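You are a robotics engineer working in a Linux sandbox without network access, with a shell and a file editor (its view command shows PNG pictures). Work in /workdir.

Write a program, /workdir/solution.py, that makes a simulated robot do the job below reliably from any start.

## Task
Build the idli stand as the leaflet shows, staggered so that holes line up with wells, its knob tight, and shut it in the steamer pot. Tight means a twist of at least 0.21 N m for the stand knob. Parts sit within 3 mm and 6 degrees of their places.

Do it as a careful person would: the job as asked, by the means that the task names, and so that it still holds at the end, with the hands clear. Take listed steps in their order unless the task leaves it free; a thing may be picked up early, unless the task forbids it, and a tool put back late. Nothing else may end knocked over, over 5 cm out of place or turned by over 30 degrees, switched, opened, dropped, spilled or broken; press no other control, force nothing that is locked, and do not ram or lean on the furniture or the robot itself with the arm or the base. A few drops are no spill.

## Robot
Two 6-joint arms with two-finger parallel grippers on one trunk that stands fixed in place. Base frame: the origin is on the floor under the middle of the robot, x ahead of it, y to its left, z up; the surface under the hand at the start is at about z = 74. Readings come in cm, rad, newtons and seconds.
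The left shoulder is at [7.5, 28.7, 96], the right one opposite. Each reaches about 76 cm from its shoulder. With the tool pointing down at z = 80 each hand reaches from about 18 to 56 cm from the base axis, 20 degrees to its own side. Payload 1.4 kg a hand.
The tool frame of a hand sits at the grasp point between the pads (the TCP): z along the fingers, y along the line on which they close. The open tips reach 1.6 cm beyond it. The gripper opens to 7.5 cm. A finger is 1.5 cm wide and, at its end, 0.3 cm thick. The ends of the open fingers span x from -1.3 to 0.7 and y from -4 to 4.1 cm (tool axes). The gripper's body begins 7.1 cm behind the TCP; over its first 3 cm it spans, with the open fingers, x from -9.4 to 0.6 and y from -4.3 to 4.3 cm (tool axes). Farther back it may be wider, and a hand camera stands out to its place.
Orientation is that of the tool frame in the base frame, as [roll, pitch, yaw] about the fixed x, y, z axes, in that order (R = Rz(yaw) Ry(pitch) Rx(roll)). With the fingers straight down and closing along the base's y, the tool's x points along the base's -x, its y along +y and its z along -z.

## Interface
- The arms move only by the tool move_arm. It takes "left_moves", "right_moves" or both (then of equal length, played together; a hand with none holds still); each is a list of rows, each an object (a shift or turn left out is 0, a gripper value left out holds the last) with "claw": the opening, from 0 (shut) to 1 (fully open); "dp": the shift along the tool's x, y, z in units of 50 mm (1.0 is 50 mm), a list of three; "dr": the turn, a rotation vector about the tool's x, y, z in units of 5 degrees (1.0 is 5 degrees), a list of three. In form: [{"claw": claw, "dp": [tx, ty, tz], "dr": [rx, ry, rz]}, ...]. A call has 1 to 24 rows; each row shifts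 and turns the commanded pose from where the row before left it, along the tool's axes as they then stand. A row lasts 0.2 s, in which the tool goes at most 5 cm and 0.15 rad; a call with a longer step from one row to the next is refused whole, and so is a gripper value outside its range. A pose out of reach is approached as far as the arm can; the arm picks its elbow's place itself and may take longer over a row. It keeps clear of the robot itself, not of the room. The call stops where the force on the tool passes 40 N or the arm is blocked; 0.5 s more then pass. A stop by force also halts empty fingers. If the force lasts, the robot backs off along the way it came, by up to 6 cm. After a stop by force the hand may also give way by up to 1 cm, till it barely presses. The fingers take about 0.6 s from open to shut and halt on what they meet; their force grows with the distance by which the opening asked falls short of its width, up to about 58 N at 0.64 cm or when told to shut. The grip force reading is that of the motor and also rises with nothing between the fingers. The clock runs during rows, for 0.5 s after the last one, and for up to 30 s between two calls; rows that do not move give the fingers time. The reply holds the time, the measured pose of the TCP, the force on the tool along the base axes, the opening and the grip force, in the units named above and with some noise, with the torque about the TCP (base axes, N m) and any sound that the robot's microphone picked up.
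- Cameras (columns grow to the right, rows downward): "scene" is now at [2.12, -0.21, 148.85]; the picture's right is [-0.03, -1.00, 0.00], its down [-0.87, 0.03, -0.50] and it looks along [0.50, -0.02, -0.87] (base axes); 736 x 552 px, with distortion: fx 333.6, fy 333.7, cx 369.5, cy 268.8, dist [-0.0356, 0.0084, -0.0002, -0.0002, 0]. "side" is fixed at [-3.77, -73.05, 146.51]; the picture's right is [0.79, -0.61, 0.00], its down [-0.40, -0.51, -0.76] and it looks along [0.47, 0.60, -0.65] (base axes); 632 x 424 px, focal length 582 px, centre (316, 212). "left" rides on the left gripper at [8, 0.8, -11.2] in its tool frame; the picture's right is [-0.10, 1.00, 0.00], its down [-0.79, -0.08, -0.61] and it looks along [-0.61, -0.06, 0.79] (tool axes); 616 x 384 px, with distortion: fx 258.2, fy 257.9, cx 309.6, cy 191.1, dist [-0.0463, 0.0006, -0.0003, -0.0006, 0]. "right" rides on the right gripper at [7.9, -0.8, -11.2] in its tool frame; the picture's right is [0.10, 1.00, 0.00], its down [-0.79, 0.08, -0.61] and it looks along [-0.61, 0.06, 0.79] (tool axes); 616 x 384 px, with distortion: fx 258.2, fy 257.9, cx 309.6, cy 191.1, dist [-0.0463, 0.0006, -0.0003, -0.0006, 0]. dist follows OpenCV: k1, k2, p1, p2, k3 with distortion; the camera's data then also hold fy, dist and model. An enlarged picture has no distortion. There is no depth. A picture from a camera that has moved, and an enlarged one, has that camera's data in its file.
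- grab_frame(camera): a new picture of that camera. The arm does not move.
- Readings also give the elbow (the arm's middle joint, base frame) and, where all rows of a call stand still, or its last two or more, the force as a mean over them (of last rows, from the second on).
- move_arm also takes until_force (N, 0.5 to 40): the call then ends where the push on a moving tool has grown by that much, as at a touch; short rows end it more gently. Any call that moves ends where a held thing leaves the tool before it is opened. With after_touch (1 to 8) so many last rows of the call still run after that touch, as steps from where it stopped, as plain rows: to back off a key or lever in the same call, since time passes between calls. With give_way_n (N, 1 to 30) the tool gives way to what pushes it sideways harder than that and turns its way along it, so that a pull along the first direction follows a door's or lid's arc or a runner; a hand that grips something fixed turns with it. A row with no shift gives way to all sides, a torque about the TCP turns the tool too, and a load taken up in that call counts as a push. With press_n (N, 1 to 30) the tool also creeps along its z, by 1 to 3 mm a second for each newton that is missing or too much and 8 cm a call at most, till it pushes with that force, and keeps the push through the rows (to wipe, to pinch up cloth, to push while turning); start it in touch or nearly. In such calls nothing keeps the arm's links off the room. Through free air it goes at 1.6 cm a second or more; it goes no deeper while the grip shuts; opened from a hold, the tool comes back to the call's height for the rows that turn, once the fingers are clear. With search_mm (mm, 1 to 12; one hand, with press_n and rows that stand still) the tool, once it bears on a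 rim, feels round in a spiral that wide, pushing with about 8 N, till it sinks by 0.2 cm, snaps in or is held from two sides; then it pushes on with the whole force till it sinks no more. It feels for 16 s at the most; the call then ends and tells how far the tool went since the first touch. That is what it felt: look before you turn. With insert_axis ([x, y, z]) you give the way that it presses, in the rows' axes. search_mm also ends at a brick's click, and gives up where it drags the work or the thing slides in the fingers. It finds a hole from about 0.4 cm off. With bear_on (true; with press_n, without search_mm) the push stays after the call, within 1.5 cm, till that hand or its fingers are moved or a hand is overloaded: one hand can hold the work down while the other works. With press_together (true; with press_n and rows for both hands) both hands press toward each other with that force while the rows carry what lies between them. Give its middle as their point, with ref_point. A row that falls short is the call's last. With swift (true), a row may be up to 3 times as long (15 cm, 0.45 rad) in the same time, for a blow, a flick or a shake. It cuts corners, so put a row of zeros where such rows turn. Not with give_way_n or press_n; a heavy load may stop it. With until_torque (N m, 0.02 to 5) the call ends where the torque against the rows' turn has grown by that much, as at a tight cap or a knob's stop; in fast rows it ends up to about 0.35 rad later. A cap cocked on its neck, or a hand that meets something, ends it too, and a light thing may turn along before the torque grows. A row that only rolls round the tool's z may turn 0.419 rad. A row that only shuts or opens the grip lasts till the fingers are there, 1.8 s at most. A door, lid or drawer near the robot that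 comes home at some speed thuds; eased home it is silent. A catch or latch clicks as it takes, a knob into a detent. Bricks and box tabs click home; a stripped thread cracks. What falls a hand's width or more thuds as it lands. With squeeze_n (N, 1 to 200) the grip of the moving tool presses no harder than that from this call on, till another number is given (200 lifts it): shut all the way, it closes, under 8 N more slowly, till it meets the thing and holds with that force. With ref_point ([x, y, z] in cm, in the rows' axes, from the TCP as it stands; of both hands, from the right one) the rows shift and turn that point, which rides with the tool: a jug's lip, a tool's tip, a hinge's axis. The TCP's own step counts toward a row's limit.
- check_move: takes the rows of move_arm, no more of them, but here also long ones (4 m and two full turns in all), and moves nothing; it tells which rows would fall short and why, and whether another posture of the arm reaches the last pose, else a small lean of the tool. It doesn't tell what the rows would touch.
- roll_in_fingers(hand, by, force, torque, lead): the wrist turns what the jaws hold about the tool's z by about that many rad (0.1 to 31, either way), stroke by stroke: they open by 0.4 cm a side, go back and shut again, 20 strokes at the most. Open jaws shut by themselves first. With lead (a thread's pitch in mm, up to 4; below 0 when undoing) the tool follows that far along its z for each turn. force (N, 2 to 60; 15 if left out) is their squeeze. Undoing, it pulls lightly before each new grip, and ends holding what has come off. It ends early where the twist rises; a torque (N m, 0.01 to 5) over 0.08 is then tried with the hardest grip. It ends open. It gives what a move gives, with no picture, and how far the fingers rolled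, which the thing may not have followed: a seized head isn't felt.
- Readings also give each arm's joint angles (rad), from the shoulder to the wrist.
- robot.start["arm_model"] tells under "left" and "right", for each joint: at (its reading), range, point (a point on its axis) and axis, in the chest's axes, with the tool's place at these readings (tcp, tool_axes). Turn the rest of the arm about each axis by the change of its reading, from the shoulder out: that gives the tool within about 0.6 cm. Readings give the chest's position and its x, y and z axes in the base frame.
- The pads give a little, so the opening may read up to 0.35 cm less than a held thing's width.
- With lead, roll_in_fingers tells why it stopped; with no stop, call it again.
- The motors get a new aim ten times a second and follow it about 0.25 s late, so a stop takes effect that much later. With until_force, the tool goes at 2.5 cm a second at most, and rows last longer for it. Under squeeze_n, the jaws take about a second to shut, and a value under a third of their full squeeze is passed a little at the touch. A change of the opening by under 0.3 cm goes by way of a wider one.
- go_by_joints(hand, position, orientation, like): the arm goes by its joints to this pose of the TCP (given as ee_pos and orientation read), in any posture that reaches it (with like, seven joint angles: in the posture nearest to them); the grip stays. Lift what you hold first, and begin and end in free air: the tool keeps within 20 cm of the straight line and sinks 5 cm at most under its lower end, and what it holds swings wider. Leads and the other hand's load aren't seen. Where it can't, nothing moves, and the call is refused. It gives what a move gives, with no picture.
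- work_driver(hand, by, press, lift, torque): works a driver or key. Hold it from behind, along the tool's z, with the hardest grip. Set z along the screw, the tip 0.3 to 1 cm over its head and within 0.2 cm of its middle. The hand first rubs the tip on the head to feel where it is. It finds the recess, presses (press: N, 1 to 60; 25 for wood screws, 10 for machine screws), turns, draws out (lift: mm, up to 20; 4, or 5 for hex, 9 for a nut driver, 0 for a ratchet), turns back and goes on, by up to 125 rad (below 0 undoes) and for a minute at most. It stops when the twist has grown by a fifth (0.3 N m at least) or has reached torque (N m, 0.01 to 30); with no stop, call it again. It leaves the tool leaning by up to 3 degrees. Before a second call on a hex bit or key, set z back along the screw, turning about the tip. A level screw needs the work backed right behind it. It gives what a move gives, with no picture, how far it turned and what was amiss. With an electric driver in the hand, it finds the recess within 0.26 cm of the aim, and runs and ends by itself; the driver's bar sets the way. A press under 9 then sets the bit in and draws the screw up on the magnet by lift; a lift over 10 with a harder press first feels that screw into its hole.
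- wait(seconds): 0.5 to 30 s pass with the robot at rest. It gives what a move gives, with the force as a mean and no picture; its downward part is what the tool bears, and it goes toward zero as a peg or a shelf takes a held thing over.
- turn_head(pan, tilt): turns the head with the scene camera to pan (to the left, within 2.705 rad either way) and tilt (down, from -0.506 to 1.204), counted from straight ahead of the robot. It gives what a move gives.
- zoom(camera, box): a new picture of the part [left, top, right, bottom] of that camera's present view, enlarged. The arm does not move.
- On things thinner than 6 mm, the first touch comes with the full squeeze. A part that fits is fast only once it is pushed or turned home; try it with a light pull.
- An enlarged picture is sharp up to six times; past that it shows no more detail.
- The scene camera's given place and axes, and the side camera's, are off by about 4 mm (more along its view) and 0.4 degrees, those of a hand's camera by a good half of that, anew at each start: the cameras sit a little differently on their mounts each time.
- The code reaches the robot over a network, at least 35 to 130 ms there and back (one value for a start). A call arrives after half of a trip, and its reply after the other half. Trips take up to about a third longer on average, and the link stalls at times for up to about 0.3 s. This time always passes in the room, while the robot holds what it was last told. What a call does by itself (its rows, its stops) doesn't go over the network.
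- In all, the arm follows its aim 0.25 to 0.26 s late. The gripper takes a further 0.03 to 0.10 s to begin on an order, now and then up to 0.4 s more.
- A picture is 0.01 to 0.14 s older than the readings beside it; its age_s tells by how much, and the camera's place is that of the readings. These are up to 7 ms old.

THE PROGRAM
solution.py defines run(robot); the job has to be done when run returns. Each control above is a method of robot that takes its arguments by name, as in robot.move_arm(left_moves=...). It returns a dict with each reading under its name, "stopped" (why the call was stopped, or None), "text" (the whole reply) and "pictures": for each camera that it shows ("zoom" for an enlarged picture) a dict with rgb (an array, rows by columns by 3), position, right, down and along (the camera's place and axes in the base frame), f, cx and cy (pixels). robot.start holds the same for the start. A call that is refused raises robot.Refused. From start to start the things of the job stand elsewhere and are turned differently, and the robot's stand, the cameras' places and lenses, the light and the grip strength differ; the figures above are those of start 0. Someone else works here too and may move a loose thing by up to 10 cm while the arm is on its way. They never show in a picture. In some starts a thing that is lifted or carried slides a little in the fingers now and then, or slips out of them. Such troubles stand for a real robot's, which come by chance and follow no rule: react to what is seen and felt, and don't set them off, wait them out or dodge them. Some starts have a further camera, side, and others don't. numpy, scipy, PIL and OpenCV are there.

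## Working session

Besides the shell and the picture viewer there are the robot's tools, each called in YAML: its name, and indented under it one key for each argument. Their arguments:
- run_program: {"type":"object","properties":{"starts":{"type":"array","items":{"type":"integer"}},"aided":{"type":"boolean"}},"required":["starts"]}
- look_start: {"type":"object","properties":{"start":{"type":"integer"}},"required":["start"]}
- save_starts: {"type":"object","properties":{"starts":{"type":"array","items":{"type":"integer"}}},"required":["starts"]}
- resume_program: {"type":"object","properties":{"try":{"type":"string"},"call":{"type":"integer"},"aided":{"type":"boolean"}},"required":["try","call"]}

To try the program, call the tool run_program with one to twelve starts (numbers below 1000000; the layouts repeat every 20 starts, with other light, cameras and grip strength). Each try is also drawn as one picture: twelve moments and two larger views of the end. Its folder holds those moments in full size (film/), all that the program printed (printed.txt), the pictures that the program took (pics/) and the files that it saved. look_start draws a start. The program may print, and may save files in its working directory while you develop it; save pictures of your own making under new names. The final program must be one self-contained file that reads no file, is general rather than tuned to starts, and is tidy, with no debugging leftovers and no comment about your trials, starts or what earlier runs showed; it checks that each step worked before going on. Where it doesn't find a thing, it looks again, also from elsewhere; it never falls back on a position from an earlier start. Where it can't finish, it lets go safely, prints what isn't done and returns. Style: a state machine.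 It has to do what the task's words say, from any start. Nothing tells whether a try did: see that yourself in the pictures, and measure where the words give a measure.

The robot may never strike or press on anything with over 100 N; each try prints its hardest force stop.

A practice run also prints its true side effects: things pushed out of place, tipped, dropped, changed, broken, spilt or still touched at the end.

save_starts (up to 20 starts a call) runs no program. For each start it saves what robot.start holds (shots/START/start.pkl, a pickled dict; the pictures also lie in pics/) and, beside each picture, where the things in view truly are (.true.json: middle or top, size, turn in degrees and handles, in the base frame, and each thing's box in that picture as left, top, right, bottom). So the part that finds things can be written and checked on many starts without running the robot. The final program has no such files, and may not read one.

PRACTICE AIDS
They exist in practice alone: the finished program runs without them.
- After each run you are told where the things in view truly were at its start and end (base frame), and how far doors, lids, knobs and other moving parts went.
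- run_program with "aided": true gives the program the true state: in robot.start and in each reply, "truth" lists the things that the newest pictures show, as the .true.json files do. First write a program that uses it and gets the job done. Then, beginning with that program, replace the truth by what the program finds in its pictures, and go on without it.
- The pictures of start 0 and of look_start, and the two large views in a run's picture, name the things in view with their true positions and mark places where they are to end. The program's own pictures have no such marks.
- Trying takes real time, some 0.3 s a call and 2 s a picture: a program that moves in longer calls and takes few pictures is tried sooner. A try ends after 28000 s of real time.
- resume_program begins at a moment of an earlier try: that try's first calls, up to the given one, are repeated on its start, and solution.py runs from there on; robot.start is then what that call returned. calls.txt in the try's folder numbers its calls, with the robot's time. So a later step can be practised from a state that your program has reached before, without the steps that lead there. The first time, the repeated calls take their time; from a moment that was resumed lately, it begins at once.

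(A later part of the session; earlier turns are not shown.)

```bash
cd /workdir; cat src/g_job.py
```

```text
# ---------------------------------------------------------------- the job

PRESS = 24.0  # N on the knob, so that the stand's foot holds on the table
FREE_TWIST, TIGHT_TWIST, MOST_TWIST = 0.22, 0.37, 0.47  # N m as read, of which the joints' friction takes about 0.11
MOST_SETBACKS, MOST_PICKS = 7, 40
AIMS = np.array([[-0.06, 0, 0], [-0.35, 0, 0], [0.25, 0, 0], [-0.1, 0.25, 0], [-0.1, -0.25, 0]])  # beside the rod
NEAR_RIM = {STAND: Outline(0.08, [(5.41, 0.33, 0, 0, 70), (5.51, 0, 0, 0, 70)]),
            PLATE: Outline(0.08, [(7.554, 0.1, 0.09, 0, 60)]),
            POT: Outline(0.1, [(8.895, 15.44, 0.174, 0, 60), (8.895, 15.44, -0.174, 0, 60)])}


class Job:
    """The state machine. Each state is a method that does one step and returns the next state.

    begin -> calibrate -> look -> decide -> pick -> a delivery -> look ...
    The deliveries are thread, restagger, draw_near, put_in_pot, cover and set_aside. With the knob on
    the rod, decide leads to reach_knob -> screw ... -> tighten; with nothing to take, to search; with
    the pot shut, to finish.
    A Trouble in any state leads to recover, and from there to look or to give_up.
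    """

    def __init__(self, robot):
        self.robot, self.head = robot, Head(robot)
        self.arms = [Arm(robot, side) for side in ("left", "right")]
        self.uncalibrated = list(self.arms)
        self.scene = self.back = None
        self.plan = self.delivery = self.taken = self.stagger = self.stroke = None
        self.tight = self.potted = self.lid_moved = self.searched = False
        self.setbacks = self.picks = self.drawings = self.pressings = self.centrings = 0
        self.turns, self.lead = 0.0, np.array([0.12, 0.0, 0.0])
        self.dice = np.random.default_rng(0)

    # Getting ready.

    def begin(self):
        """Clears the head's view, levels its camera and finds how far back the work surface is free."""
        for arm in self.arms:
            self.park(arm)
        self.robot.turn_head(pan=-0.05 + (0, 0.2, -0.2)[self.setbacks % 3], tilt=1.05)
        self.head, self.uncalibrated = Head(self.robot), list(self.arms)
        self.head.look()
        scene = Scene(self.head)
        if len(scene.plates) < 3 or not scene.stand or not scene.pot:
            raise Trouble("the plates, the stand and the pot are not all to be seen")
        self.head.correct(scene.levelling())
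        self.back = max([plate.p[0] + 9 for plate in scene.plates] + [scene.pot.p[0] + 12])
        self.scene = Scene(self.head, self.back)
        return self.calibrate

    def calibrate(self):
        """Finds an arm's errors from where its camera sees the plates' holes in several postures."""
        arm, sightings = self.uncalibrated[0], []
        marks = np.vstack([plate.pose.apply(HOLES) for plate in self.scene.plates])
        for pose, middle in calibration_views(arm, self.scene):
            self.travel(arm, pose)
            view = arm.look(middle, 12)
            pivot = Pose(view.pose.p)
            moved, used = fit_spots(view, view.dark_spots(middle), pivot, pivot.local(marks),
                                    deviations(2, 2, 0.1, 0.1), 0.22 * view.focal[0], np.arange(-4, 5) * 2.5 * DEG)
            if used.sum() >= 18:
                sightings.append((arm.reading, pivot @ moved.inverse() @ view.pose))
                arm.calibrate(sightings)
        self.park(arm)
        if len(sightings) < 4 or (arm.calibrate(sightings) < 4).sum() < 4:
            raise Trouble(f"the {arm.side} hand's camera doesn't agree with the head's")
        self.uncalibrated.remove(arm)
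        return self.calibrate if self.uncalibrated else self.look

    # Finding out what is next.

    def look(self):
        for arm in self.arms:
            self.park(arm)
        before, self.scene = self.scene, Scene(self.head, self.back)
        # The table's first picture is kept, since a load hides some of it and the stack is mirrored in it.
        self.scene.overviews = before.overviews[:1] + self.scene.overviews
        if not self.carrier:
            self.scene.find_fallen()
        return self.decide

    def decide(self):
        scene = self.scene
        if self.carrier:
            return self.delivery if self.setbacks < 3 else self.set_aside
        if scene.covered and self.potted and scene.lid.pose.lean < 1.2 * DEG:
            return self.finish
        if scene.top_knob and not self.tight:
            far = min(flat(scene.stand.p - arm.base) for arm in self.arms) > 47.5 and self.drawings < 2
            return self.pick if far and self.prepare(*self.drawing()) else self.reach_knob
        if scene.lacks_small_parts and not self.tight and not self.searched:
            return self.pick if scene.lid and not self.lid_moved and self.prepare(*self.clearing(scene.lid)) else self.search
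        return self.pick if any(self.prepare(*errand) for errand in self.errands()) else self.search

    def prepare(self, things, goal, delivery):
        self.plan, self.delivery = self.choose_grasp(things, goal), delivery
        return bool(self.plan)

    def errands(self):
        """What to take next, where to and how; after that, what would make way for it."""
        scene = self.scene
        if scene.covered:
            yield ([scene.lid], self.lid_goal(), self.cover) if self.potted else self.clearing(scene.lid)
        elif not scene.stand or not scene.pot:
            return
        elif self.tight and scene.top_plate:
            off_centre = flat(scene.stand.p - scene.pot.p)
            self.potted = off_centre < (0.18 if self.centrings < 3 else 0.3 if self.centrings < 5 else 1.2)
            if not self.potted:
                yield [scene.built_stand], self.pot_goal(), self.put_in_pot
                if scene.top_knob and not scene.potted and self.drawings < 4:
                    yield self.drawing()
            elif scene.lid:
                yield [scene.lid], self.lid_goal(), self.cover
                yield self.clearing(scene.lid)
        elif self.stagger_error() > 3 * DEG:
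            yield [scene.top_plate], self.stagger_goal(), self.restagger
        else:
            self.stagger = None
            yield from (self.clearing(part) for part in scene.spacers if part.kind is LYING_SPACER)
            yield from self.plate_errands() if scene.top_spacer else self.small_errands()

    def plate_errands(self):
        """A plate that leans on something or crowds the stand goes first."""
        scene, goal = self.scene, self.rod_goal(PLATE)
        yield from (self.clearing(part) for part in scene.small_parts if self.shaded(part, scene.tiers + 1))
        close = [plate for plate in scene.plates if flat(plate.p - scene.stand.p) < 2 * PLATE_RADIUS + 0.5]
        yield [plate for plate in scene.free_plates if plate.pose.lean > 7 * DEG], goal, self.thread
        if len(close) < 2:
            yield [plate for plate in scene.free_plates if plate in close or not close], goal, self.thread
        if scene.plates:
            yield self.clearing(scene.stand)
        yield scene.free_plates, goal, self.thread

    def small_errands(self):
        """A spacer that the plates would hide goes first."""
        scene = self.scene
        kind = SPACER if scene.tiers < TIERS else KNOB
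        goal, wanted = self.rod_goal(kind), scene.spacers if kind is SPACER else scene.small_parts
        parts = [part for part in wanted if part.kind is kind and not (
            scene.lid and flat(part.p - scene.lid.p) < LID.radius + kind.radius + 0.3)]
        yield [part for part in parts if self.shaded(part, TIERS)], goal, self.thread
        yield parts, goal, self.thread
        yield from (self.clearing(part) for part in parts)
        if any(flat(part.p - scene.stand.p) < 14 for part in wanted):
            yield self.clearing(scene.stand)
        if scene.lid and not self.lid_moved:
            yield self.clearing(scene.lid)

    def clearing(self, thing):
        return [thing], self.aside_goal(thing), self.set_aside

    def drawing(self):
        return [self.scene.top_knob], self.near_goal(), self.draw_near

    def stagger_error(self):
        """How far the plate last put on is turned from its place; 0 where the stand has been moved since."""
        if not self.stagger:
            return 0.0
        top = self.scene.top_plate
        if not top or np.linalg.norm(top.p - self.stagger.p) > 1.5:
            return 0.0
        return abs(wrap(top.pose.yaw - self.stagger.yaw, PLATE_PERIOD))

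    def shaded(self, part, tiers):
        """Whether a small part would be out of sight or hard to take with so many plates on the stand."""
        if flat(part.p - self.scene.stand.p) > 24:
            return False
        room = self.scene.room([part], [Thing(PLATE, Pose(self.scene.stand.p + plate_height(tiers) * UP))])
        return any(room.hides(point, self.scene.eye) for point in part.p + ring(1.2, 1.0, 4)) or not any(
            cost < 3 for cost, _, _ in grasps(part, self.arms, room))

    def search(self):
        """Looks over the table with the hands' cameras for what the head doesn't see."""
        scene, known, self.searched = self.scene, len(self.scene.things), True
        for arm in self.arms[::-1]:
            for pose in lookouts(arm, scene.room()):
                self.travel(arm, pose)
                ahead = np.r_[(pose.p + 10 * (pose.R[:, 2] - pose.R[:, 0]))[:2], TABLE]
                scene.gather(arm, [(ahead, 100)] + [(ahead + side * pose.R[:, 1], 13) for side in (-13, 13)])
                if len(scene.things) > known:
                    self.park(arm)
                    return self.decide
            self.park(arm)
        self.setbacks += 2
        raise Trouble("the next part can't be found or reached")

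    # Where things go.

    def rim_marks(self, thing):
        return thing.pose.apply(NEAR_RIM[thing.kind].seen_from(thing.pose.local(self.scene.eye))[0][::4])

    def rod_goal(self, kind):
        scene = self.scene
        if not scene.stand:
            return Goal(scene.room(), [], 0)
        room, rod_top = scene.room([scene.stand]), scene.stand.p[2] + ROD_TOP
        seat = scene.stand.p + (COLLAR_TOP + scene.tiers * TIER) * UP
        if kind is SPACER:
            return Goal(room, [seat], rod_top + 2.2 - seat[2], rod_top=rod_top)
        if kind is KNOB:
            return Goal(room, [seat + THREAD_LENGTH * UP], rod_top + 1.6 - seat[2], twist=-60 * DEG)
        crowded = any(flat(thing.p - seat) < PLATE_RADIUS + thing.kind.radius + 0.5
                      for thing in scene.things if thing not in scene.stack + scene.small_parts + scene.plates)
        seat = seat + SPACER_HEIGHT * UP
        over = np.r_[seat[:2], rod_top + WELL_DEPTH + 2.2]
        yaws = scene.top_plate and scene.top_plate.pose.yaw + STAGGER + PLATE_PERIOD * np.arange(3)
        marks = np.vstack([over + ring(5.5, 0, 16), self.rim_marks(scene.top_plate or scene.stand)])
        return Goal(room, [] if crowded else [seat], over[2] - seat[2], yaws, rod_top, marks=marks, eye=scene.eye)

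    def stagger_goal(self):
        top = self.scene.top_plate
        yaw = top.pose.yaw + wrap(self.stagger.yaw - top.pose.yaw, PLATE_PERIOD)
        return Goal(self.scene.room(self.scene.stack), [top.p], 0.5, [yaw])

    def near_goal(self):
        """Places to which the stand can slide, handy for the arm that serves the pot."""
        scene = self.scene
        others = [thing for thing in scene.things if thing not in scene.stack]
        arm = min(self.arms, key=lambda arm: flat((scene.pot or scene.stand).p - arm.base))
        spots = scene.handy_spots(scene.built_stand, others, [arm], sliding=True)
        return Goal(scene.room(scene.stack), [np.r_[spot[:2], scene.top_knob.p[2]] for spot in spots], HOVER)

    def pot_goal(self):
        pot = self.scene.pot
        if not pot:
            return Goal(self.scene.room(), [], 0)
        point, rise = pot.p + (POT_FLOOR + KNOB_SEAT) * UP, POT_RIM - POT_FLOOR + 2.2
        marks = np.vstack([point + ring(5.5, z - HUB_HEIGHT) for z in (0, rise)] + [self.rim_marks(pot)])
        return Goal(self.scene.room(self.scene.stack), [point], rise, marks=marks, eye=self.scene.eye)

    def lid_goal(self):
        pot = self.scene.pot
        if not pot:
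            return Goal(self.scene.room(), [], 0)
        point, rise = pot.p + LID_SEAT * UP, 6.0
        marks = np.vstack([point + ring(9.0, rise, 16), self.rim_marks(pot)])
        return Goal(self.scene.room([self.scene.lid] + self.scene.stack), [point], rise, marks=marks, eye=self.scene.eye)

    def aside_goal(self, thing, or_back=False):
        """Bare places on the table, the handiest first; a plate only goes back to where it lay."""
        scene, kind = self.scene, thing.kind
        own = scene.stack if kind in (STAND, BUILT_STAND) else [thing]
        others = [other for other in scene.things if other not in own]
        spots = [] if kind is PLATE else scene.handy_spots(thing, others, self.arms)
        vacant = all(flat(other.p - thing.p) > other.kind.radius + kind.radius - 1.5 for other in others)
        if or_back and (vacant or self.setbacks > MOST_SETBACKS):
            spots.append(thing.p)
        return Goal(scene.room(own), spots, HOVER)

    # Taking things.

    def choose_grasp(self, things, goal):
        """The thing, arm, grasp and way there that suit both the taking and the goal best, or None."""
        scene, options, placings = self.scene, [], {}
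        for thing in things if goal.points else []:
            own = scene.stack if thing.kind is BUILT_STAND or thing in scene.stack else [thing]
            rod_top = scene.stand.p[2] + ROD_TOP if thing is scene.top_plate else 0.0
            options += [(cost + self.dice.uniform(0, self.setbacks), thing, arm, grasp)
                        for cost, arm, grasp in grasps(thing, self.arms, scene.room(own), rod_top)]
        ranked = []
        for cost, thing, arm, grasp in sorted(options, key=lambda option: option[0]):
            load = Thing(thing.kind, grasp.inverse() @ thing.pose)
            key = (arm, round(load.pose.R[0, 2], 2)) if goal.yaws is None else len(ranked)
            if key not in placings:
                placings[key] = goal.best(arm, load)[0]
            ranked.append((cost + placings[key], thing, arm, grasp, load))
        for cost, thing, arm, grasp, load in sorted(ranked, key=lambda option: option[0])[:20]:
            if cost < np.inf:
                hover, over = hovering(thing, grasp), goal.best(arm, load)[1]
                path = scene.room().route(arm, arm.goal, hover, hand_balls(thing.kind.opening))
                onward = flat(over.p - thing.p) < 1.5 or self.haul(arm, load, thing, hover, over @ load.pose.inverse())
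                if path and onward and arm.allows(path + [grasp]):
                    return thing, arm, grasp, path
        return None

    def pick(self):
        thing, arm, grasp, path = self.plan
        kind = thing.kind
        self.picks += 1
        arm.trim = np.zeros(6)
        arm.follow(path, kind.opening)
< truncated lines 282-340 >
...rm, arm.load, self.taken, arm.goal, end)
        room = self.scene.room() if self.scene else Room([], 75.0)
        return room.route(arm, arm.goal, end, hand_balls(opening or arm.opening))

    def travel(self, arm, *ends, opening=None):
        """Goes to the first of some poses to which there is a way."""
        self.withdraw(arm)
        path = next(filter(None, (self.route(arm, end, opening) for end in ends if arm.margin(end) > 0.05)), None)
        if not path:
            raise Trouble(f"there is no way for the {arm.side} arm")
        arm.trim = np.zeros(6)
        arm.follow(path, opening)

    def park(self, arm):
        """Takes an arm out of the head's view; a load stays upright and over the table."""
        if arm.parked:
            return
        side = np.sign(arm.base[1])
        if arm.load:
            tilt = stance(arm, arm.goal)[4]
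            height = max(97, TABLE + 12 - (arm.load.pose.apply(arm.load.kind.hull) @ arm.goal.R[2]).min())
            self.travel(arm, *[pose_at(arm, reach, side * 40 * DEG, height, 0, tilt) for reach in (29, 34, 40, 46, 52)])
        else:
            self.travel(arm, Pose([20, side * 52, 100], hand_axes(side * 50 * DEG, 20 * DEG)))
        if arm.adrift and not arm.load:
            arm.realign()
        arm.parked = True

    def carry(self, arm, goal):
        """Brings the load over its goal; returns the pose in which it is to be let go, or None."""
        _, over, end = goal.best(arm, arm.load)
        if end and flat(arm.load_pose.p - end.p) > 1.5:
            self.travel(arm, arm.tip_for(over))
            arm.settle(0.3, 2)
        if end:
            arm.way_out = arm.tip_for(over).p[2]
        return end

    def bring(self, arm, pose, within=0.07, speed=6.0):
        arm.slide(arm.tip_for(pose), speed)
        arm.settle(within)

    def let_go(self, arm, opening):
        with contextlib.suppress(Trouble):
            arm.bear(0.0)
        arm.release(opening)
        self.withdraw(arm)

    # Watching a load.

    def track(self, arm, view):
        """Learns from a picture how the load sits in the fingers; tells whether it was seen."""
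        kind = arm.load.kind
        outline = {LID: LID.outline, BUILT_STAND: PLATE.outline}.get(kind, kind.handle)
        offset = Pose(-HUB_HEIGHT * UP * (kind is BUILT_STAND))

        def fit(sigma):
            pose, share = outline.fit(view, arm.load_pose @ offset, sigma, 1.1)
            return pose @ offset.inverse(), share

        firm = fit(deviations(0.25, 0.15, 0.01 if kind is BUILT_STAND else 0.004, 0.1))
        slid = fit(deviations(0.5, 0.5, 0.15, 0.1))
        pose, share = slid if slid[1] > firm[1] + 0.13 else firm
        if share > 0.3:
            arm.load.pose = arm.pose.inverse() @ pose
        return share > 0.3

    def confirm(self, arm, view, thing):
        """Makes sure by its near rim, as far as the arm leaves it in sight, that a thing has not been moved."""
        in_sight = share_in_sight(arm, arm.pose, hand_balls(arm.opening), self.rim_marks(thing), self.scene.eye)
        pose, share = NEAR_RIM[thing.kind].fit(view, thing.pose, deviations(0.2, 0.01, 0.002), 0.4)
        if in_sight > 0.3 and (share < 0.5 * in_sight or flat(pose.p - thing.p) > 0.4):
            raise Trouble(f"the {'pot' if thing.kind is POT else 'stand'} is not where it was")

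    def find_rod(self, arm):
        """The rod's tip, as the camera sees it that also watches the load over it.

        A hand's camera tells its distance poorly, so that is averaged with where the head saw the stand.
        """
        scene, kind = self.scene, arm.load.kind
        known = scene.stand.p + ROD_TOP * UP
        if kind is PLATE:
            below = scene.top_plate or scene.stand
            view = self.head.look((arm.load_pose.p + below.p) / 2, 13)
            self.confirm(arm, view, below)
            self.track(arm, view)
            return known
        view = arm.look(known - 1.1 * UP, 2.4)
        stand, share = (ROD_IN_HUB if kind is KNOB else ROD).fit(view, scene.stand.pose, deviations(0.5, 0.5, 0.002), 1.0)
        if share < (0.3 if kind is KNOB else 0.4):
            raise Trouble("the stand is not where it was")
        if not self.track(arm, arm.look(arm.load_pose.apply(kind.grip * UP), kind.grip + 1.2)):
            raise Trouble(f"the {kind.name} sits badly in the fingers")
        tip = stand.apply(ROD_TOP * UP)
        sight = (tip - view.pose.p) / np.linalg.norm(tip - view.pose.p)
        return tip + sight * ((known - tip) @ sight) / 2

    def steer(self, arm, pose, within):
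        """Brings the load to a pose over the pot, by what the head sees of both."""
        pot = self.scene.pot
        for _ in range(4):
            view = self.head.look((arm.load_pose.p + pot.p + POT_RIM * UP) / 2, 11 + 0.25 * (pose.p[2] - pot.p[2] - 14))
            if pose.p[2] > pot.p[2] + POT_RIM + 2:
                self.confirm(arm, view, pot)
            self.track(arm, view)
            foot = arm.load.kind.hull[:, 2].min() * UP
            if max(flat(arm.load_pose.apply(point) - pose.apply(point)) for point in (foot, 0 * UP)) < within:
                return
            self.bring(arm, pose, 0.6 * within, 4)

    # The deliveries.

    def thread(self):
        """Lowers a spacer, a plate or the knob onto the rod; where it catches on the tip, it tries beside."""
        arm = self.carrier
        kind, goal = arm.load.kind, self.rod_goal(arm.load.kind)
        end = self.carry(arm, goal)
        if not end:
            return self.set_aside
        self.stagger = Pose(goal.points[0], end.R) if kind is PLATE and self.scene.tiers else None
        ahead = rot_z(bearing(arm.goal.R[:, 1]) - np.pi / 2)
        for offset in AIMS:
            at_tip = Pose(self.find_rod(arm) + ahead @ offset, end.R)
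            if self.slip_on(arm, at_tip):
                break
            arm.slide(arm.goal.shifted((arm.way_out - arm.goal.p[2]) * UP), 6)
        else:
            raise Trouble(f"the {kind.name} doesn't go onto the rod")
        if kind is KNOB:
            arm.bear(-3.0)
            arm.load, self.turns = None, 0.0
            arm.turn_about(at_tip.p, goal.twist)
        else:
            depth = self.scene.stand.p[2] + ROD_TOP - (goal.best(arm, arm.load)[2] or end).p[2]
            arm.slide(arm.tip_for(at_tip.shifted((0.1 - depth) * UP)), 5)
            if arm.lag[2] < -1.2 or flat(arm.lag) > 0.8:
                raise Trouble(f"the {kind.name} sticks on the rod")
        self.let_go(arm, kind.opening)
        self.setbacks = 0
        return self.look

    def slip_on(self, arm, at_tip):
        """Lowers the load over the rod's tip in steps too short to slide it off; tells whether it went freely."""
        def went(depth):
            offset = arm.load_pose.p - at_tip.p
            return offset[2] < 0.4 - depth and flat(offset) < 0.6

        arm.sink(arm.tip_for(at_tip), (1.2, 0.55, -0.8))
        if went(0.8) and arm.load.kind is not KNOB:
            arm.slide(arm.goal.shifted(-0.7 * UP), 4)
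            return went(1.3)
        return went(0.8)

    def restagger(self):
        arm = self.carrier
        error = wrap(self.stagger.yaw - arm.load_pose.yaw, PLATE_PERIOD)
        axis, arm.load = arm.load_pose.p, None
        arm.turn_about(axis, error, 4 * DEG)
        self.let_go(arm, PLATE.opening)
        return self.look

    def draw_near(self):
        """Slides the stand over the table by its knob, with a light push that keeps a loose knob on the rod."""
        arm = self.carrier
        end, knob = self.near_goal().best(arm, arm.load)[2], arm.load_pose
        self.drawings += 1
        tip, arm.load = arm.tip_for(Pose(np.r_[(end or knob).p[:2], knob.p[2]], (end or knob).R)), None
        arm.bear(-2.0)
        arm.slide(tip, 3)
        self.let_go(arm, KNOB.opening)
        return self.look

    def put_in_pot(self):
        """Lowers the stand into the pot; the soft arm shifts as it lets go, so it aims off by the last miss."""
        arm = self.carrier
        end = self.carry(arm, self.pot_goal())
        if not end:
            return self.set_aside
        if arm.load_pose.p[2] > end.p[2] + POT_RIM:
            self.steer(arm, Pose(np.r_[end.p[:2], arm.load_pose.p[2]], end.R), 0.3)
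            for height in (12, 6):
                self.bring(arm, end.shifted(height * UP), 0.2)
        else:
            end = Pose(end.p, rot_z(arm.load_pose.yaw))
        end = end.shifted(self.lead + 0.5 * UP)
        self.bring(arm, end, 0.1, 4)
        self.steer(arm, end, 0.08)
        arm.slide(arm.goal.shifted(-0.5 * UP), 1.5)
        self.centrings += 1
        arm.way_out = arm.goal.p[2] + HOVER + 1
        self.let_go(arm, BUILT_STAND.opening)
        self.setbacks = 0
        following = self.look()
        if self.scene.potted:
            self.lead[:2] += 0.8 * np.clip(self.scene.pot.p - self.scene.stand.p, -0.4, 0.4)[:2]
        return following

    def cover(self):
        """Sets the lid on the pot and works it in under a light push."""
        arm = self.carrier
        end = self.carry(arm, self.lid_goal())
        if not end:
            return self.set_aside
        if arm.load_pose.p[2] < end.p[2] + 3:
            end = Pose(end.p, rot_z(arm.load_pose.yaw))
        self.bring(arm, end.shifted(4.5 * UP), 0.15)
        self.steer(arm, end.shifted(4.5 * UP), 0.3)
        self.bring(arm, end.shifted(1.5 * UP), 0.08, 4)
        self.steer(arm, end.shifted(1.5 * UP), 0.08)
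        arm.slide(arm.goal.shifted(-1.5 * UP), 2)
        arm.bear(-1.5)
        middle = arm.goal
        turns = np.linspace(0, 2, 22)
        arm.follow([middle.shifted(0.55 * np.sin(np.pi * turn / 2) * heading(2 * np.pi * turn)) for turn in turns])
        self.let_go(arm, LID.opening)
        self.setbacks = 0
        return self.look

    def set_aside(self):
        arm = self.carrier
        end = self.carry(arm, self.aside_goal(self.taken, or_back=True))
        if not end:
            raise Trouble(f"there is no place for the {arm.load.kind.name}")
        self.bring(arm, end.shifted(0.7 * UP), 0.15)
        arm.slide(arm.goal.shifted(-0.8 * UP), 2)
        self.let_go(arm, arm.load.kind.opening)
        return self.look

    # The knob.

    def reach_knob(self):
        """Chooses a stroke, brings the open hand down round the knob and grips it."""
        stroke = self.stroke = Stroke.best(self.arms, self.scene)
        if not stroke:
            raise Trouble("no hand can turn the knob")
        arm = stroke.arm
        self.travel(arm, stroke.grasp(0.5).shifted(HOVER * UP), opening=stroke.OPENING)
        arm.settle(0.3, 1)
        seen = self.sight(arm, stroke.plate)
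        stroke.plate.pose = Pose(seen.p, rot_z(seen.yaw))
        arm.way_out = arm.goal.p[2]
        arm.slide(stroke.grasp(0.5), 5)
        self.take_knob()
        return self.screw

    def take_knob(self):
        """Swings the open hand back round the knob and grips; tells how far the top plate has turned since."""
        stroke = self.stroke
        arm, plate = stroke.arm, stroke.plate
        back = wrap(bearing(stroke.grasp().R[:, 1]) - bearing(arm.goal.R[:, 1]) - 2.5) + 2.5
        arm.turn_about(plate.p, back)
        seen = self.sight(arm, plate)
        if flat(seen.p - plate.p) > 1.1:
            raise Trouble("the stand is not where it was")
        turned, plate.pose = wrap(seen.yaw - plate.pose.yaw, PLATE_PERIOD), Pose(plate.p, rot_z(seen.yaw))
        arm.goal = stroke.grasp()
        arm.settle(0.25, 2)
        self.close_on(arm, KNOB, KNOB.squeeze)
        return abs(turned)

    def screw(self):
        """Turns the knob down by one stroke; once it is seated, the stand turns with it."""
        stroke = self.stroke
        arm = stroke.arm
        arm.weight = -3.0
        arm.turn_about(stroke.plate.p, -stroke.angle, until_torque=0.5)
        blocked = arm.stopped
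        self.turns += stroke.angle / (2 * np.pi)
        arm.release(stroke.OPENING)
        return self.tighten if self.take_knob() > 20 * DEG or blocked or self.turns > 7.5 else self.screw

    def tighten(self):
        """Presses the stand onto the table, so that it can't turn along, and twists the knob tight."""
        stroke = self.stroke
        arm, enough = stroke.arm, TIGHT_TWIST - 0.02 * min(self.pressings, 2)
        self.close_on(arm, KNOB, BUILT_STAND.squeeze)
        arm.bear(-min(PRESS + 3 * self.pressings, arm.most_press(arm.goal), 30))
        twists = np.zeros(0)
        for _ in range(int(min(stroke.angle, 100 * DEG) / (8 * DEG))):
            arm.turn_about(stroke.plate.p, -8 * DEG, 4 * DEG)
            twists = np.append(twists, arm.torque[2])
            if twists[-1] > MOST_TWIST or (twists > enough).sum() > 2 or flat(arm.lag) > 1.5:
                break
        self.tight = twists[-1] > MOST_TWIST or (twists > enough).sum() > 1
        arm.bear(0.0)
        arm.release(stroke.OPENING)
        if self.tight:
            self.withdraw(arm)
            self.setbacks = 0
            return self.look
        self.setbacks += 1
        if self.setbacks > MOST_SETBACKS:
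            raise Trouble("the knob doesn't get tight")
        self.take_knob()
        if twists.max() < FREE_TWIST:
            self.turns = min(self.turns, 6.0)
            return self.screw
        self.pressings += 1
        return self.tighten

    # Endings.

    def recover(self, trouble):
        """Frees the hands from where they are, keeping hold of a load, and looks again."""
        print(f"Looking again: {trouble}.")
        self.setbacks += 1
        for arm in self.arms:
            if not arm.load and not arm.parked:
                with contextlib.suppress(Trouble, self.robot.Refused):
                    self.let_go(arm, np.clip(arm.opening + 1.5, KNOB.opening, FULL_OPENING))
        if self.setbacks > MOST_SETBACKS:
            return self.give_up
        return self.begin if self.uncalibrated else self.look

    def give_up(self):
        with contextlib.suppress(Trouble, self.robot.Refused):
            if self.carrier:
                self.set_aside()
        for arm in self.arms:
            with contextlib.suppress(Trouble, self.robot.Refused):
                self.park(arm)
        steps = [("stacking the spacers and plates", self.tight or self.scene and self.scene.tiers == TIERS),
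                 ("tightening the knob", self.tight), ("setting the stand in the pot", self.potted),
                 ("shutting the pot", False), ("putting down what a hand holds", not self.carrier)]
        print("Not done: " + ", ".join(step for step, done in steps if not done) + ".")

    def finish(self):
        print("The stand is built, its knob is tight and it is shut in the pot.")


def run(robot):
    job = Job(robot)
    state = job.begin
    while state:
        try:
            state = job.give_up() if job.picks > MOST_PICKS else state()
        except (Trouble, robot.Refused) as trouble:
            state = job.recover(trouble)
```

```bash
cd /workdir; sed -n 275,345p src/g_job.py; cat src/f_scene.py
```

```text
    def pick(self):
        thing, arm, grasp, path = self.plan
        kind = thing.kind
        self.picks += 1
        arm.trim = np.zeros(6)
        arm.follow(path, kind.opening)
        arm.settle(0.3, 1)
        seen = self.sight(arm, thing)
        grasp = grasp.shifted(seen.apply(kind.grip * UP) - thing.pose.apply(kind.grip * UP))
        arm.way_out = grasp.p[2] + HOVER + kind.radius * np.sin(seen.lean)
        if thing is self.scene.top_plate:
            arm.way_out = max(arm.way_out, self.scene.stand.p[2] + ROD_TOP + 2)
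        arm.sink(grasp, (1.0, 0), seen.R[:, 2])
        arm.settle(0.15, 2)
        self.close_on(arm, kind, kind.squeeze)
        arm.load, self.taken = Thing(kind, arm.pose.inverse() @ seen), Thing(kind, seen)
        arm.bear(kind.weight + (kind is STAND) * self.scene.tiers * PLATE.weight)
        self.lid_moved |= kind is LID
        uncovers = kind is LID and (self.scene.covered or self.delivery == self.set_aside)
        return self.look if uncovers else self.delivery

    def sight(self, arm, thing):
        """Where a hand's camera sees a thing that should be close before it."""
        kind = thing.kind
        view = arm.look(thing.pose.apply(kind.grip * UP), 9 if kind is PLATE else 3.3)
        sigma = deviations(0.5, 0.3, 0.01, 0.1) if kind is PLATE else deviations(0.3, 0.2, 0.002, 0.1)
        doubt = np.sin(thing.pose.lean) * deviations(1, 1, 0.1)
        pose, share = kind.handle.fit(view, thing.pose, sigma + doubt, 1.2 + doubt[0])
        if share < 0.4:
            raise Trouble(f"the {kind.name} is not where it was")
        return Pose(pose.p, thing.pose.R) if kind is LYING_SPACER else pose  # the fingers will turn that one

    def close_on(self, arm, kind, squeeze):
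        arm.grip(0, squeeze_n=squeeze)
        if not max(kind.width - 0.5, 0.15) < arm.opening < kind.width + 0.2:
            raise Trouble(f"the fingers have not closed on the {kind.name}")

    @property
    def carrier(self):
        return next((arm for arm in self.arms if arm.load), None)

    # Getting about.

    def withdraw(self, arm):
        """Lifts the hand clear, and its load out of the pot; an empty one leans as much more as its reach needs."""
        rise, pot = (arm.way_out or 0.0) - arm.goal.p[2], self.scene and self.scene.pot
        if arm.load and pot and flat(arm.load_pose.p - pot.p) < POT.radius:
            rise = max(rise, pot.p[2] + POT_RIM + 2 - arm.load_pose.apply(arm.load.kind.hull)[:, 2].min())
        if rise > 0.2:
            raised = arm.goal.shifted(rise * UP)
            ends = (raised @ Pose(np.zeros(3), rot_y(-lean * DEG)) for lean in (0, 8, 16, 24))
            arm.slide(next((end for end in ends if arm.load or arm.margin(end) > 0.08), raised), 6 if arm.load else 12)
            if not arm.load and arm.lag[2] > 1.8:
                raise Trouble(f"something hangs on the {arm.side} hand")
        arm.way_out = None

    def haul(self, arm, load, taken, start, end):
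        """A way for an arm with a load, which is no longer where it was taken, or None."""
        gone = [thing for thing in self.scene.things if thing.kind is not POT and flat(thing.p - taken.p) < 1]
        return self.scene.room(gone).route(arm, start, end, hand_balls(load.kind.width),
                                           load.pose.apply(load.kind.hull), 13)

    def route(self, arm, end, opening):
        if arm.load:
            return self.haul(arm, arm.load, self.taken, arm.goal, end)
        room = self.scene.room() if self.scene else Room([], 75.0)
        return room.route(arm, arm.goal, end, hand_balls(opening or arm.opening))

    def travel(self, arm, *ends, opening=None):
        """Goes to the first of some poses to which there is a way."""
# ---------------------------------------------------------------- the scene

def spacer_at(view, guess, sigma):
    """A spacer near a guess, known by its bright ring, or None."""
    pose, share = SPACER.outline.fit(view, guess, sigma, 0.5)
    return Thing(SPACER, pose) if share > 0.65 and view.darkness(pose.p + 1.97 * UP, 1.1, 0.58) > 0.05 else None


def lying_spacer_at(view, guess, sigma):
    """A spacer on its side near a guess, known by its outline and the bright stripe along it, or None.

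    The outline may catch on the shadow, so the stripe tells where its axis lies.
    """
    pose, share = LYING_SPACER.outline.fit(view, guess, sigma, 1.6)
    eye = pose.local(view.pose.p)
    slant, offsets = np.arctan2(eye[1], eye[2]), np.linspace(-1.1, 1.1, 23)

    def across(places):
        return np.mean([view.grey(pose.apply([x, 0, 0] + np.outer(offsets, rot_x(-slant)[:, 1]))) for x in places], 0)

    greys, beyond = across(np.linspace(-0.7, 0.7, 7)), across([-1.4, 1.4])
    peak = 4 + np.argmax(greys[4:-4])
    ground = max(greys[max(peak - 7, 0):peak].min(), greys[peak:peak + 8].min(), beyond[peak])
    shift = offsets[peak] + 0.78 * np.sin(slant / 2)
    found = share > 0.38 and greys[peak] > max(160, 1.45 * ground)
    return Thing(LYING_SPACER, pose.shifted(shift * pose.R[:, 1])) if found else None


def knob_at(view, guess, sigma):
    """The knob near a guess, known by its outline, its dark rim and the colourless gloss on its top, or None."""
    pose, share = KNOB.outline.fit(view, guess, sigma, 0.5)
    _, pixels, normals = KNOB.outline.in_picture(view, pose)
    outward = normals * np.sign(((pixels - pixels.mean(0)) * normals).sum(1))[:, None] * view.scale(pose.p)
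    rim, ground = (view.sample((pixels + step * outward)[None])[0].mean(1) + 1 for step in (-0.25, 0.3))
    top = view.sample(view.project(np.vstack([pose.p + ring(r, 3.1) for r in (0.3, 0.6, 0.9)]))[None])[0] + 1
    rim, gloss = np.median(rim), np.percentile(top.mean(1), 90)
    dark, glossy = 1 - rim / max(gloss, np.percentile(ground, 80)), 1 - rim / gloss
    return Thing(KNOB, pose) if share + dark + glossy / 2 - np.ptp(top.mean(0)) / top.mean() > 1.15 else None


class Scene:
    """What the head's camera finds on the table while the arms are out of its way.

    Before the camera has been levelled, heights are left loose.
    """

    def __init__(self, head, back=None):
        self.back, self.eye = back or 75.0, head.lens.pose.p
        self.sigma = deviations(0.4, 0.015, 0.002) if back else deviations(1.0, 1.0, 0.02)
        self.pot = self.lid = self.stand = self.top_plate = self.top_knob = self.knob = None
        self.plates, self.spacers, self.handles = [], [], []
        self.tiers, self.top_spacer = 0, False
        self.gather(head, [(np.array([41, y, TABLE + 1]), radius)
                           for y, radius in [(0, 100), (-38, 25), (-4, 25), (30, 25)]])
        self.overviews = self.chart.views[:1]

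    def gather(self, camera, balls):
        """Adds what is still missing from a camera's pictures of some balls, each a middle and a radius."""
        self.camera, self.views = camera, []
        self.chart = Chart([camera.look(*ball) for ball in balls])
        if not self.pot:
            self.find_pot()
        self.find_plates()
        if not self.stand:
            self.find_stand()
        if not self.lid:
            self.find_lid()
        self.find_small_parts()

    def close(self, point, radius):
        """An enlarged picture of a ball about a point; one that is at hand will do."""
        for view in self.views:
            if view.border(view.project(point)) > radius * view.scale(point):
                return view
        self.views.append(self.camera.look(point, radius))
        return self.views[-1]

    def candidates(self, radii, heights, least, most):
        """The middles of level rings that show at any of the heights, the clearest first.

        Those that are hidden by a thing that has been found, or stand where it does, are passed
        over; only a plate may be in the pot.
        """
        shrink, apart = (1, 2) if min(radii) < 1 else (2, 2 + max(radii) / 3)
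        peaks = [(score, foot + height * UP) for height in heights
                 for score, foot in self.chart.peaks(self.chart.rings(radii, height, shrink), height, least, apart)
                 if PLATFORM_FRONT < foot[0] < self.back and abs(foot[1]) < 70]

        def in_the_open(middle):
            others = [thing for thing in self.things if middle[2] < TABLE + 12 or thing.kind not in (POT, POT_HANDLE)]
            return not Room(others, self.back).hides(middle + 0.1 * UP, self.chart.eye) and all(
                flat(middle - thing.p) > (1.8 if thing.kind is STAND else max(thing.kind.radius - 2, 1.5))
                for thing in others)

        middles = [middle for _, middle in sorted(peaks, key=lambda peak: -peak[0])[:80]]
        return itertools.islice(filter(in_the_open, middles), most)

    def find_pot(self):
        for middle in self.candidates([8.72, 9.07], [15.44], 0.3, 3):
            view = self.close(middle, 12.5)
            pose, share = POT.outline.fit(view, Pose(middle - 15.44 * UP), self.sigma, 0.6)
            cover = self.lid_at(Pose(middle + (LID_SEAT - 15.44) * UP))
            if cover or share > 0.45:
                self.pot, self.lid = Thing(POT, pose), cover or self.lid
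                self.find_handles()
                return

    def find_handles(self):
        """Looks for the dark bar of the nearer handle; where none shows, one is assumed all round."""
        view = self.close(self.pot.p + POT_RIM * UP, 11.5)
        angles = bearing(view.pose.p - self.pot.p) + np.arange(-90, 90, 3) * DEG
        bar = np.array([[0, y, 0] for y in np.linspace(-1.5, 1.5, 7)])

        def contrast(angle):
            on, inside, outside = (view.grey(Pose(self.pot.p + 12.9 * UP, rot_z(angle)).apply(bar + [radius, 0, 0]))
                                   for radius in (11.5, 10.3, 12.7))
            return np.mean(1 - (on + 5) / (np.minimum(inside, outside) + 5))

        best = max(angles, key=contrast)
        turns = [0, np.pi] if contrast(best) > 0.25 else np.arange(12) * np.pi / 6
        self.handles = [Thing(POT_HANDLE, Pose(self.pot.p + 9.8 * heading(best + turn + side)))
                        for turn in turns for side in (-0.2, 0.2)]

    def lid_at(self, guess, sigma=deviations(0.4, 0.3, 0.04)):
        view = self.close(guess.apply(3 * UP), 11)
        pose, share = LID.outline.fit(view, guess, np.maximum(self.sigma, sigma), 0.8)
        return Thing(LID, pose) if share > 0.5 and view.darkness(pose.apply(7.0 * UP), 1.0, 3.0) > 0.37 else None

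    def find_lid(self):
        for middle in self.candidates([9.05], [0.9], 0.35, 4):
            self.lid = self.lid_at(Pose(middle - 0.9 * UP))
            if self.lid:
                return

    def plate_at(self, guess):
        pose, share = PLATE.outline.fit(self.close(guess.p, 8.5), guess, deviations(1, 1, 0.03, 0.1), 0.6)
        return Thing(PLATE, pose) if share > 0.55 else None

    def find_plates(self):
        heights = np.r_[TRAY_FLOOR + WELL_DEPTH, plate_height(np.arange(TIERS) + 1)] + 0.1
        for middle in self.candidates([7.55], heights, 0.5, 8):
            self.plates += filter(None, [self.plate_at(Pose(middle - 0.1 * UP))])

    def leaning_rims(self, rim, places, most):
        """The likeliest poses of an arc that leans, by an angle at most, on something near any of the places."""
        leads, known = [], [thing.p for thing in self.plates + self.stack]
        for place in places:
            view = max(self.chart.views[1:], key=lambda view: view.border(view.project(place)))
            outline = Outline(0.25, [rim], turns=leaning(rim[0], most, self.eye - place))
            leads.append(outline.fit(view, Pose(place), deviations(5, 0.8, 0.15), 4.8))
        for pose, _ in sorted(leads, key=lambda lead: -lead[1])[:20]:
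            sight = (pose.p - self.eye) / np.linalg.norm(pose.p - self.eye)
            if pose.lean < most and all(np.linalg.norm(np.cross(sight, pose.p - point)) > 1.0 for point in known):
                known.append(pose.p)
                yield pose

    def find_fallen(self):
        """Looks for the lid askew on the pot, and for a missing lid or plate that leans on something."""
        table = [np.array([x, y, TABLE]) for x in np.arange(23, self.back - 3, 8) for y in range(-60, 45, 8)]
        aloft = [place + (POT_RIM - 2.5) * UP for place in table if not self.pot or flat(place - self.pot.p) < 10]
        for places, most in ((aloft, 25 * DEG), (table, 70 * DEG)):
            if not self.lid:
                leads = self.leaning_rims((9.05, 0.8, 0, 0, 130), places, most)
                self.lid = next(filter(None, (self.lid_at(lead, deviations(1, 1, 0.1)) for lead in leads)), None)
        if self.covered and not self.pot:
            self.pot = Thing(POT, Pose(np.r_[self.lid.p[:2], TABLE]))
            self.find_handles()
        if not self.covered and len(self.plates) + self.tiers < TIERS:
            leads = self.leaning_rims((7.6, 0.1, 0, 0, 180), table, 70 * DEG)
            self.plates += itertools.islice(filter(None, map(self.plate_at, leads)), 1)

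    def find_stand(self):
        """Finds the stand by its foot or by its top plate, and what else is on its rod."""
        for middle in self.candidates([5.41], [0.33], 0.6, 2):
            pose, share = STAND.outline.fit(self.close(middle + 7 * UP, 10), Pose(middle - 0.33 * UP), self.sigma, 0.6)
            if share > 0.6:
                self.stand = Thing(STAND, pose)
                break
        level = [plate for plate in self.plates if plate.pose.lean < 12 * DEG]
        highest = max(level, key=lambda plate: plate.p[2], default=None)
        if not self.stand and highest and highest.p[2] > TABLE + plate_height(1) - 1:
            self.plates.remove(highest)
            floor = TABLE + POT_FLOOR * bool(self.pot and flat(highest.p - self.pot.p) < 3)
            self.tiers = int(np.clip(round((highest.p[2] - floor - plate_height(0)) / TIER), 1, TIERS))
            sight = highest.p - self.chart.eye
            middle = highest.p + sight * (floor + plate_height(self.tiers) - highest.p[2]) / sight[2]
            self.top_plate, self.stand = highest, Thing(STAND, Pose([middle[0], middle[1], floor]))
        if not self.stand:
            return
        seat = self.stand.p + (COLLAR_TOP + self.tiers * TIER) * UP
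        view = self.close(seat + 2 * UP, 4)
        if self.tiers < TIERS:
            sleeve, bare = (outline.fit(view, Pose(seat), deviations(0.05, 0.03, 0.002), 0.1)[1]
                            for outline in (THREADED_SPACER, BARE_SEAT))
            self.top_spacer = sleeve > bare
        else:
            self.top_knob = knob_at(view, Pose(seat + THREAD_LENGTH / 2 * UP), deviations(0.05, 0.4, 0.002))

    def find_small_parts(self):
        def found(test, radii, height, origin, least, most):
            for middle in self.candidates(radii, [height], least, most):
                guess = Pose(np.r_[middle[:2], TABLE + TRAY_FLOOR / 2 + origin])
                part = test(self.close(middle, 3.5), guess, deviations(0.5, 0.02, 0.002, 0.1))
                if part and all(flat(part.p - thing.p) > (2.4 if thing.kind is STAND else 1.3) for thing in self.things):
                    yield part

        if not (self.knob or self.top_knob):
            self.knob = next(found(knob_at, [1.45], 2.9, 0, 0.4, 8), None)
        for spacers in (found(spacer_at, [0.77, 0.39], 1.9, 0, 0.5, 8),
                        found(lying_spacer_at, [0.8, 0.95, 1.1], 0.9, 0.76, 0.28, 16)):
            for spacer in itertools.islice(spacers, max(TIERS - self.tiers - self.top_spacer - len(self.spacers), 0)):
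                self.spacers.append(spacer)

    @property
    def things(self):
        single = [self.pot, self.lid, self.stand, self.top_plate, self.top_knob, self.knob]
        return [thing for thing in single if thing] + self.plates + self.spacers + self.handles

    @property
    def covered(self):
        return bool(self.lid and self.lid.p[2] > TABLE + POT_RIM - 3.5)

    @property
    def potted(self):
        return bool(self.stand and self.pot and flat(self.stand.p - self.pot.p) < 3)

    @property
    def small_parts(self):
        return self.spacers + ([self.knob] if self.knob else [])

    @property
    def lacks_small_parts(self):
        return len(self.spacers) + self.tiers + self.top_spacer < TIERS or not (self.knob or self.top_knob)

    @property
    def free_plates(self):
        """The loose plates that lie under no other."""
        def under(plate, other):
            between = (plate.p + other.p) / 2
            return flat(plate.p - other.p) < 2 * PLATE_RADIUS and other.pose.local(between)[2] < plate.pose.local(between)[2]

        others = [thing for thing in self.things if thing.kind is PLATE]
        return [plate for plate in self.plates if not any(under(plate, other) for other in others)]

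    @property
    def stack(self):
        """The stand and what is on it."""
        return [thing for thing in (self.stand, self.top_plate, self.top_knob) if thing]

    @property
    def built_stand(self):
        return Thing(BUILT_STAND, Pose(self.stand.p + KNOB_SEAT * UP, rot_z(self.top_plate.pose.yaw)))

    def room(self, without=(), added=()):
        return Room([thing for thing in self.things if thing not in without] + list(added), self.back)

    def levelling(self):
        """The correction of the head's pose that lays the plates, the stand and the pot level at their heights."""
        marks = [(plate, TABLE + TRAY_FLOOR + WELL_DEPTH, 0.06, 0.3 * DEG) for plate in self.plates]
        marks += [(self.stand, TABLE, 0.12, 1.0), (self.pot, TABLE, 0.08, 1.0)]

        def correction(x):
            return Pose(self.eye + x[2] * UP, from_rotvec([x[0], x[1], 0])) @ Pose(-self.eye)

        def misfit(x):
            poses = [correction(x) @ thing.pose for thing, _, _, _ in marks]
            return np.concatenate([x[:2] / (0.5 * DEG)] + [
                np.r_[(pose.p[2] - height) / noise, pose.R[:2, 2] / wobble]
                for pose, (_, height, noise, wobble) in zip(poses, marks)])

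        return correction(least_squares(misfit, np.zeros(3), loss="soft_l1").x)

    def handy_spots(self, thing, others, arms, sliding=False):
        """Where on the bare table a thing would be out of the way, in sight and in reach, the best first.

        For sliding, the straight way there has to be bare as well.
        """
        kind, small = thing.kind, thing.kind.small
        footprint = kind.hull[kind.hull[:, 2].argmin()]
        seeds = [one.p + ring(one.kind.radius + 2.5, 0, 36) for one in (self.stand, self.lid, thing) if one]
        bare = np.any([Chart([view]).bare_table(seeds) for view in self.overviews], axis=0)
        places = Chart.CORNER + (2 * np.moveaxis(np.indices(bare.shape), 0, -1) + 0.5) * Chart.CELL
        if not small:
            bare |= flat(places - thing.p[:2]) < kind.radius + 2
        _, flaws, stats, _ = cv2.connectedComponentsWithStats((~bare).astype(np.uint8))
        bare |= stats[flaws, cv2.CC_STAT_AREA] * (2 * Chart.CELL) ** 2 < (2 if small else 10)
        bare &= (places[..., 0] < self.back) & (places[..., 0] > PLATFORM_FRONT)
        space = cv2.distanceTransform(bare.astype(np.uint8), cv2.DIST_L2, 5)[::5, ::5] * 2 * Chart.CELL
        roomy = space > flat(footprint) + (1.5 if small else 0.2)
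        spots, space = np.c_[places[::5, ::5][roomy], np.full(roomy.sum(), TABLE - footprint[2])], space[roomy]

        def spread(kind):
            return PLATE_RADIUS if kind is STAND else kind.radius

        moved = flat(spots - thing.p)
        reaches = np.array([flat(spots - arm.base) for arm in arms])
        beyond = (reaches.max(0) if kind is STAND else reaches.min(0)) - (43 if kind is BUILT_STAND else 52)
        cost = (0.1 * moved + np.maximum(28 - spots[:, 0], 0) + 0.5 * np.maximum(beyond, 0)
                + np.maximum(flat(footprint) + 2.5 - space, 0))
        for other in others:
            gap = flat(spots - other.p) - spread(kind) - spread(other.kind)
            wish = 5.0 if small or other.kind.small else 2.5
            cost += np.where(gap < 1.0, np.inf, 2 * np.maximum(wish - gap, 0))
        if small and self.stand:
            tower = Room([Thing(PLATE, Pose(self.stand.p + ROD_TOP * UP))], self.back)
            cost += [10 * tower.hides(spot, self.eye) for spot in spots]
        if sliding and np.isfinite(cost).any():
            free = cKDTree(spots[np.isfinite(cost)])
            for share in (0.25, 0.5, 0.75):
                cost[free.query(thing.p + share * (spots - thing.p))[0] > 0.9] = np.inf
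        cost[moved < (10 if kind is LID and self.lacks_small_parts else 3)] = np.inf
        return [spots[k] for k in np.argsort(cost)[:30:4] if cost[k] < np.inf]
```

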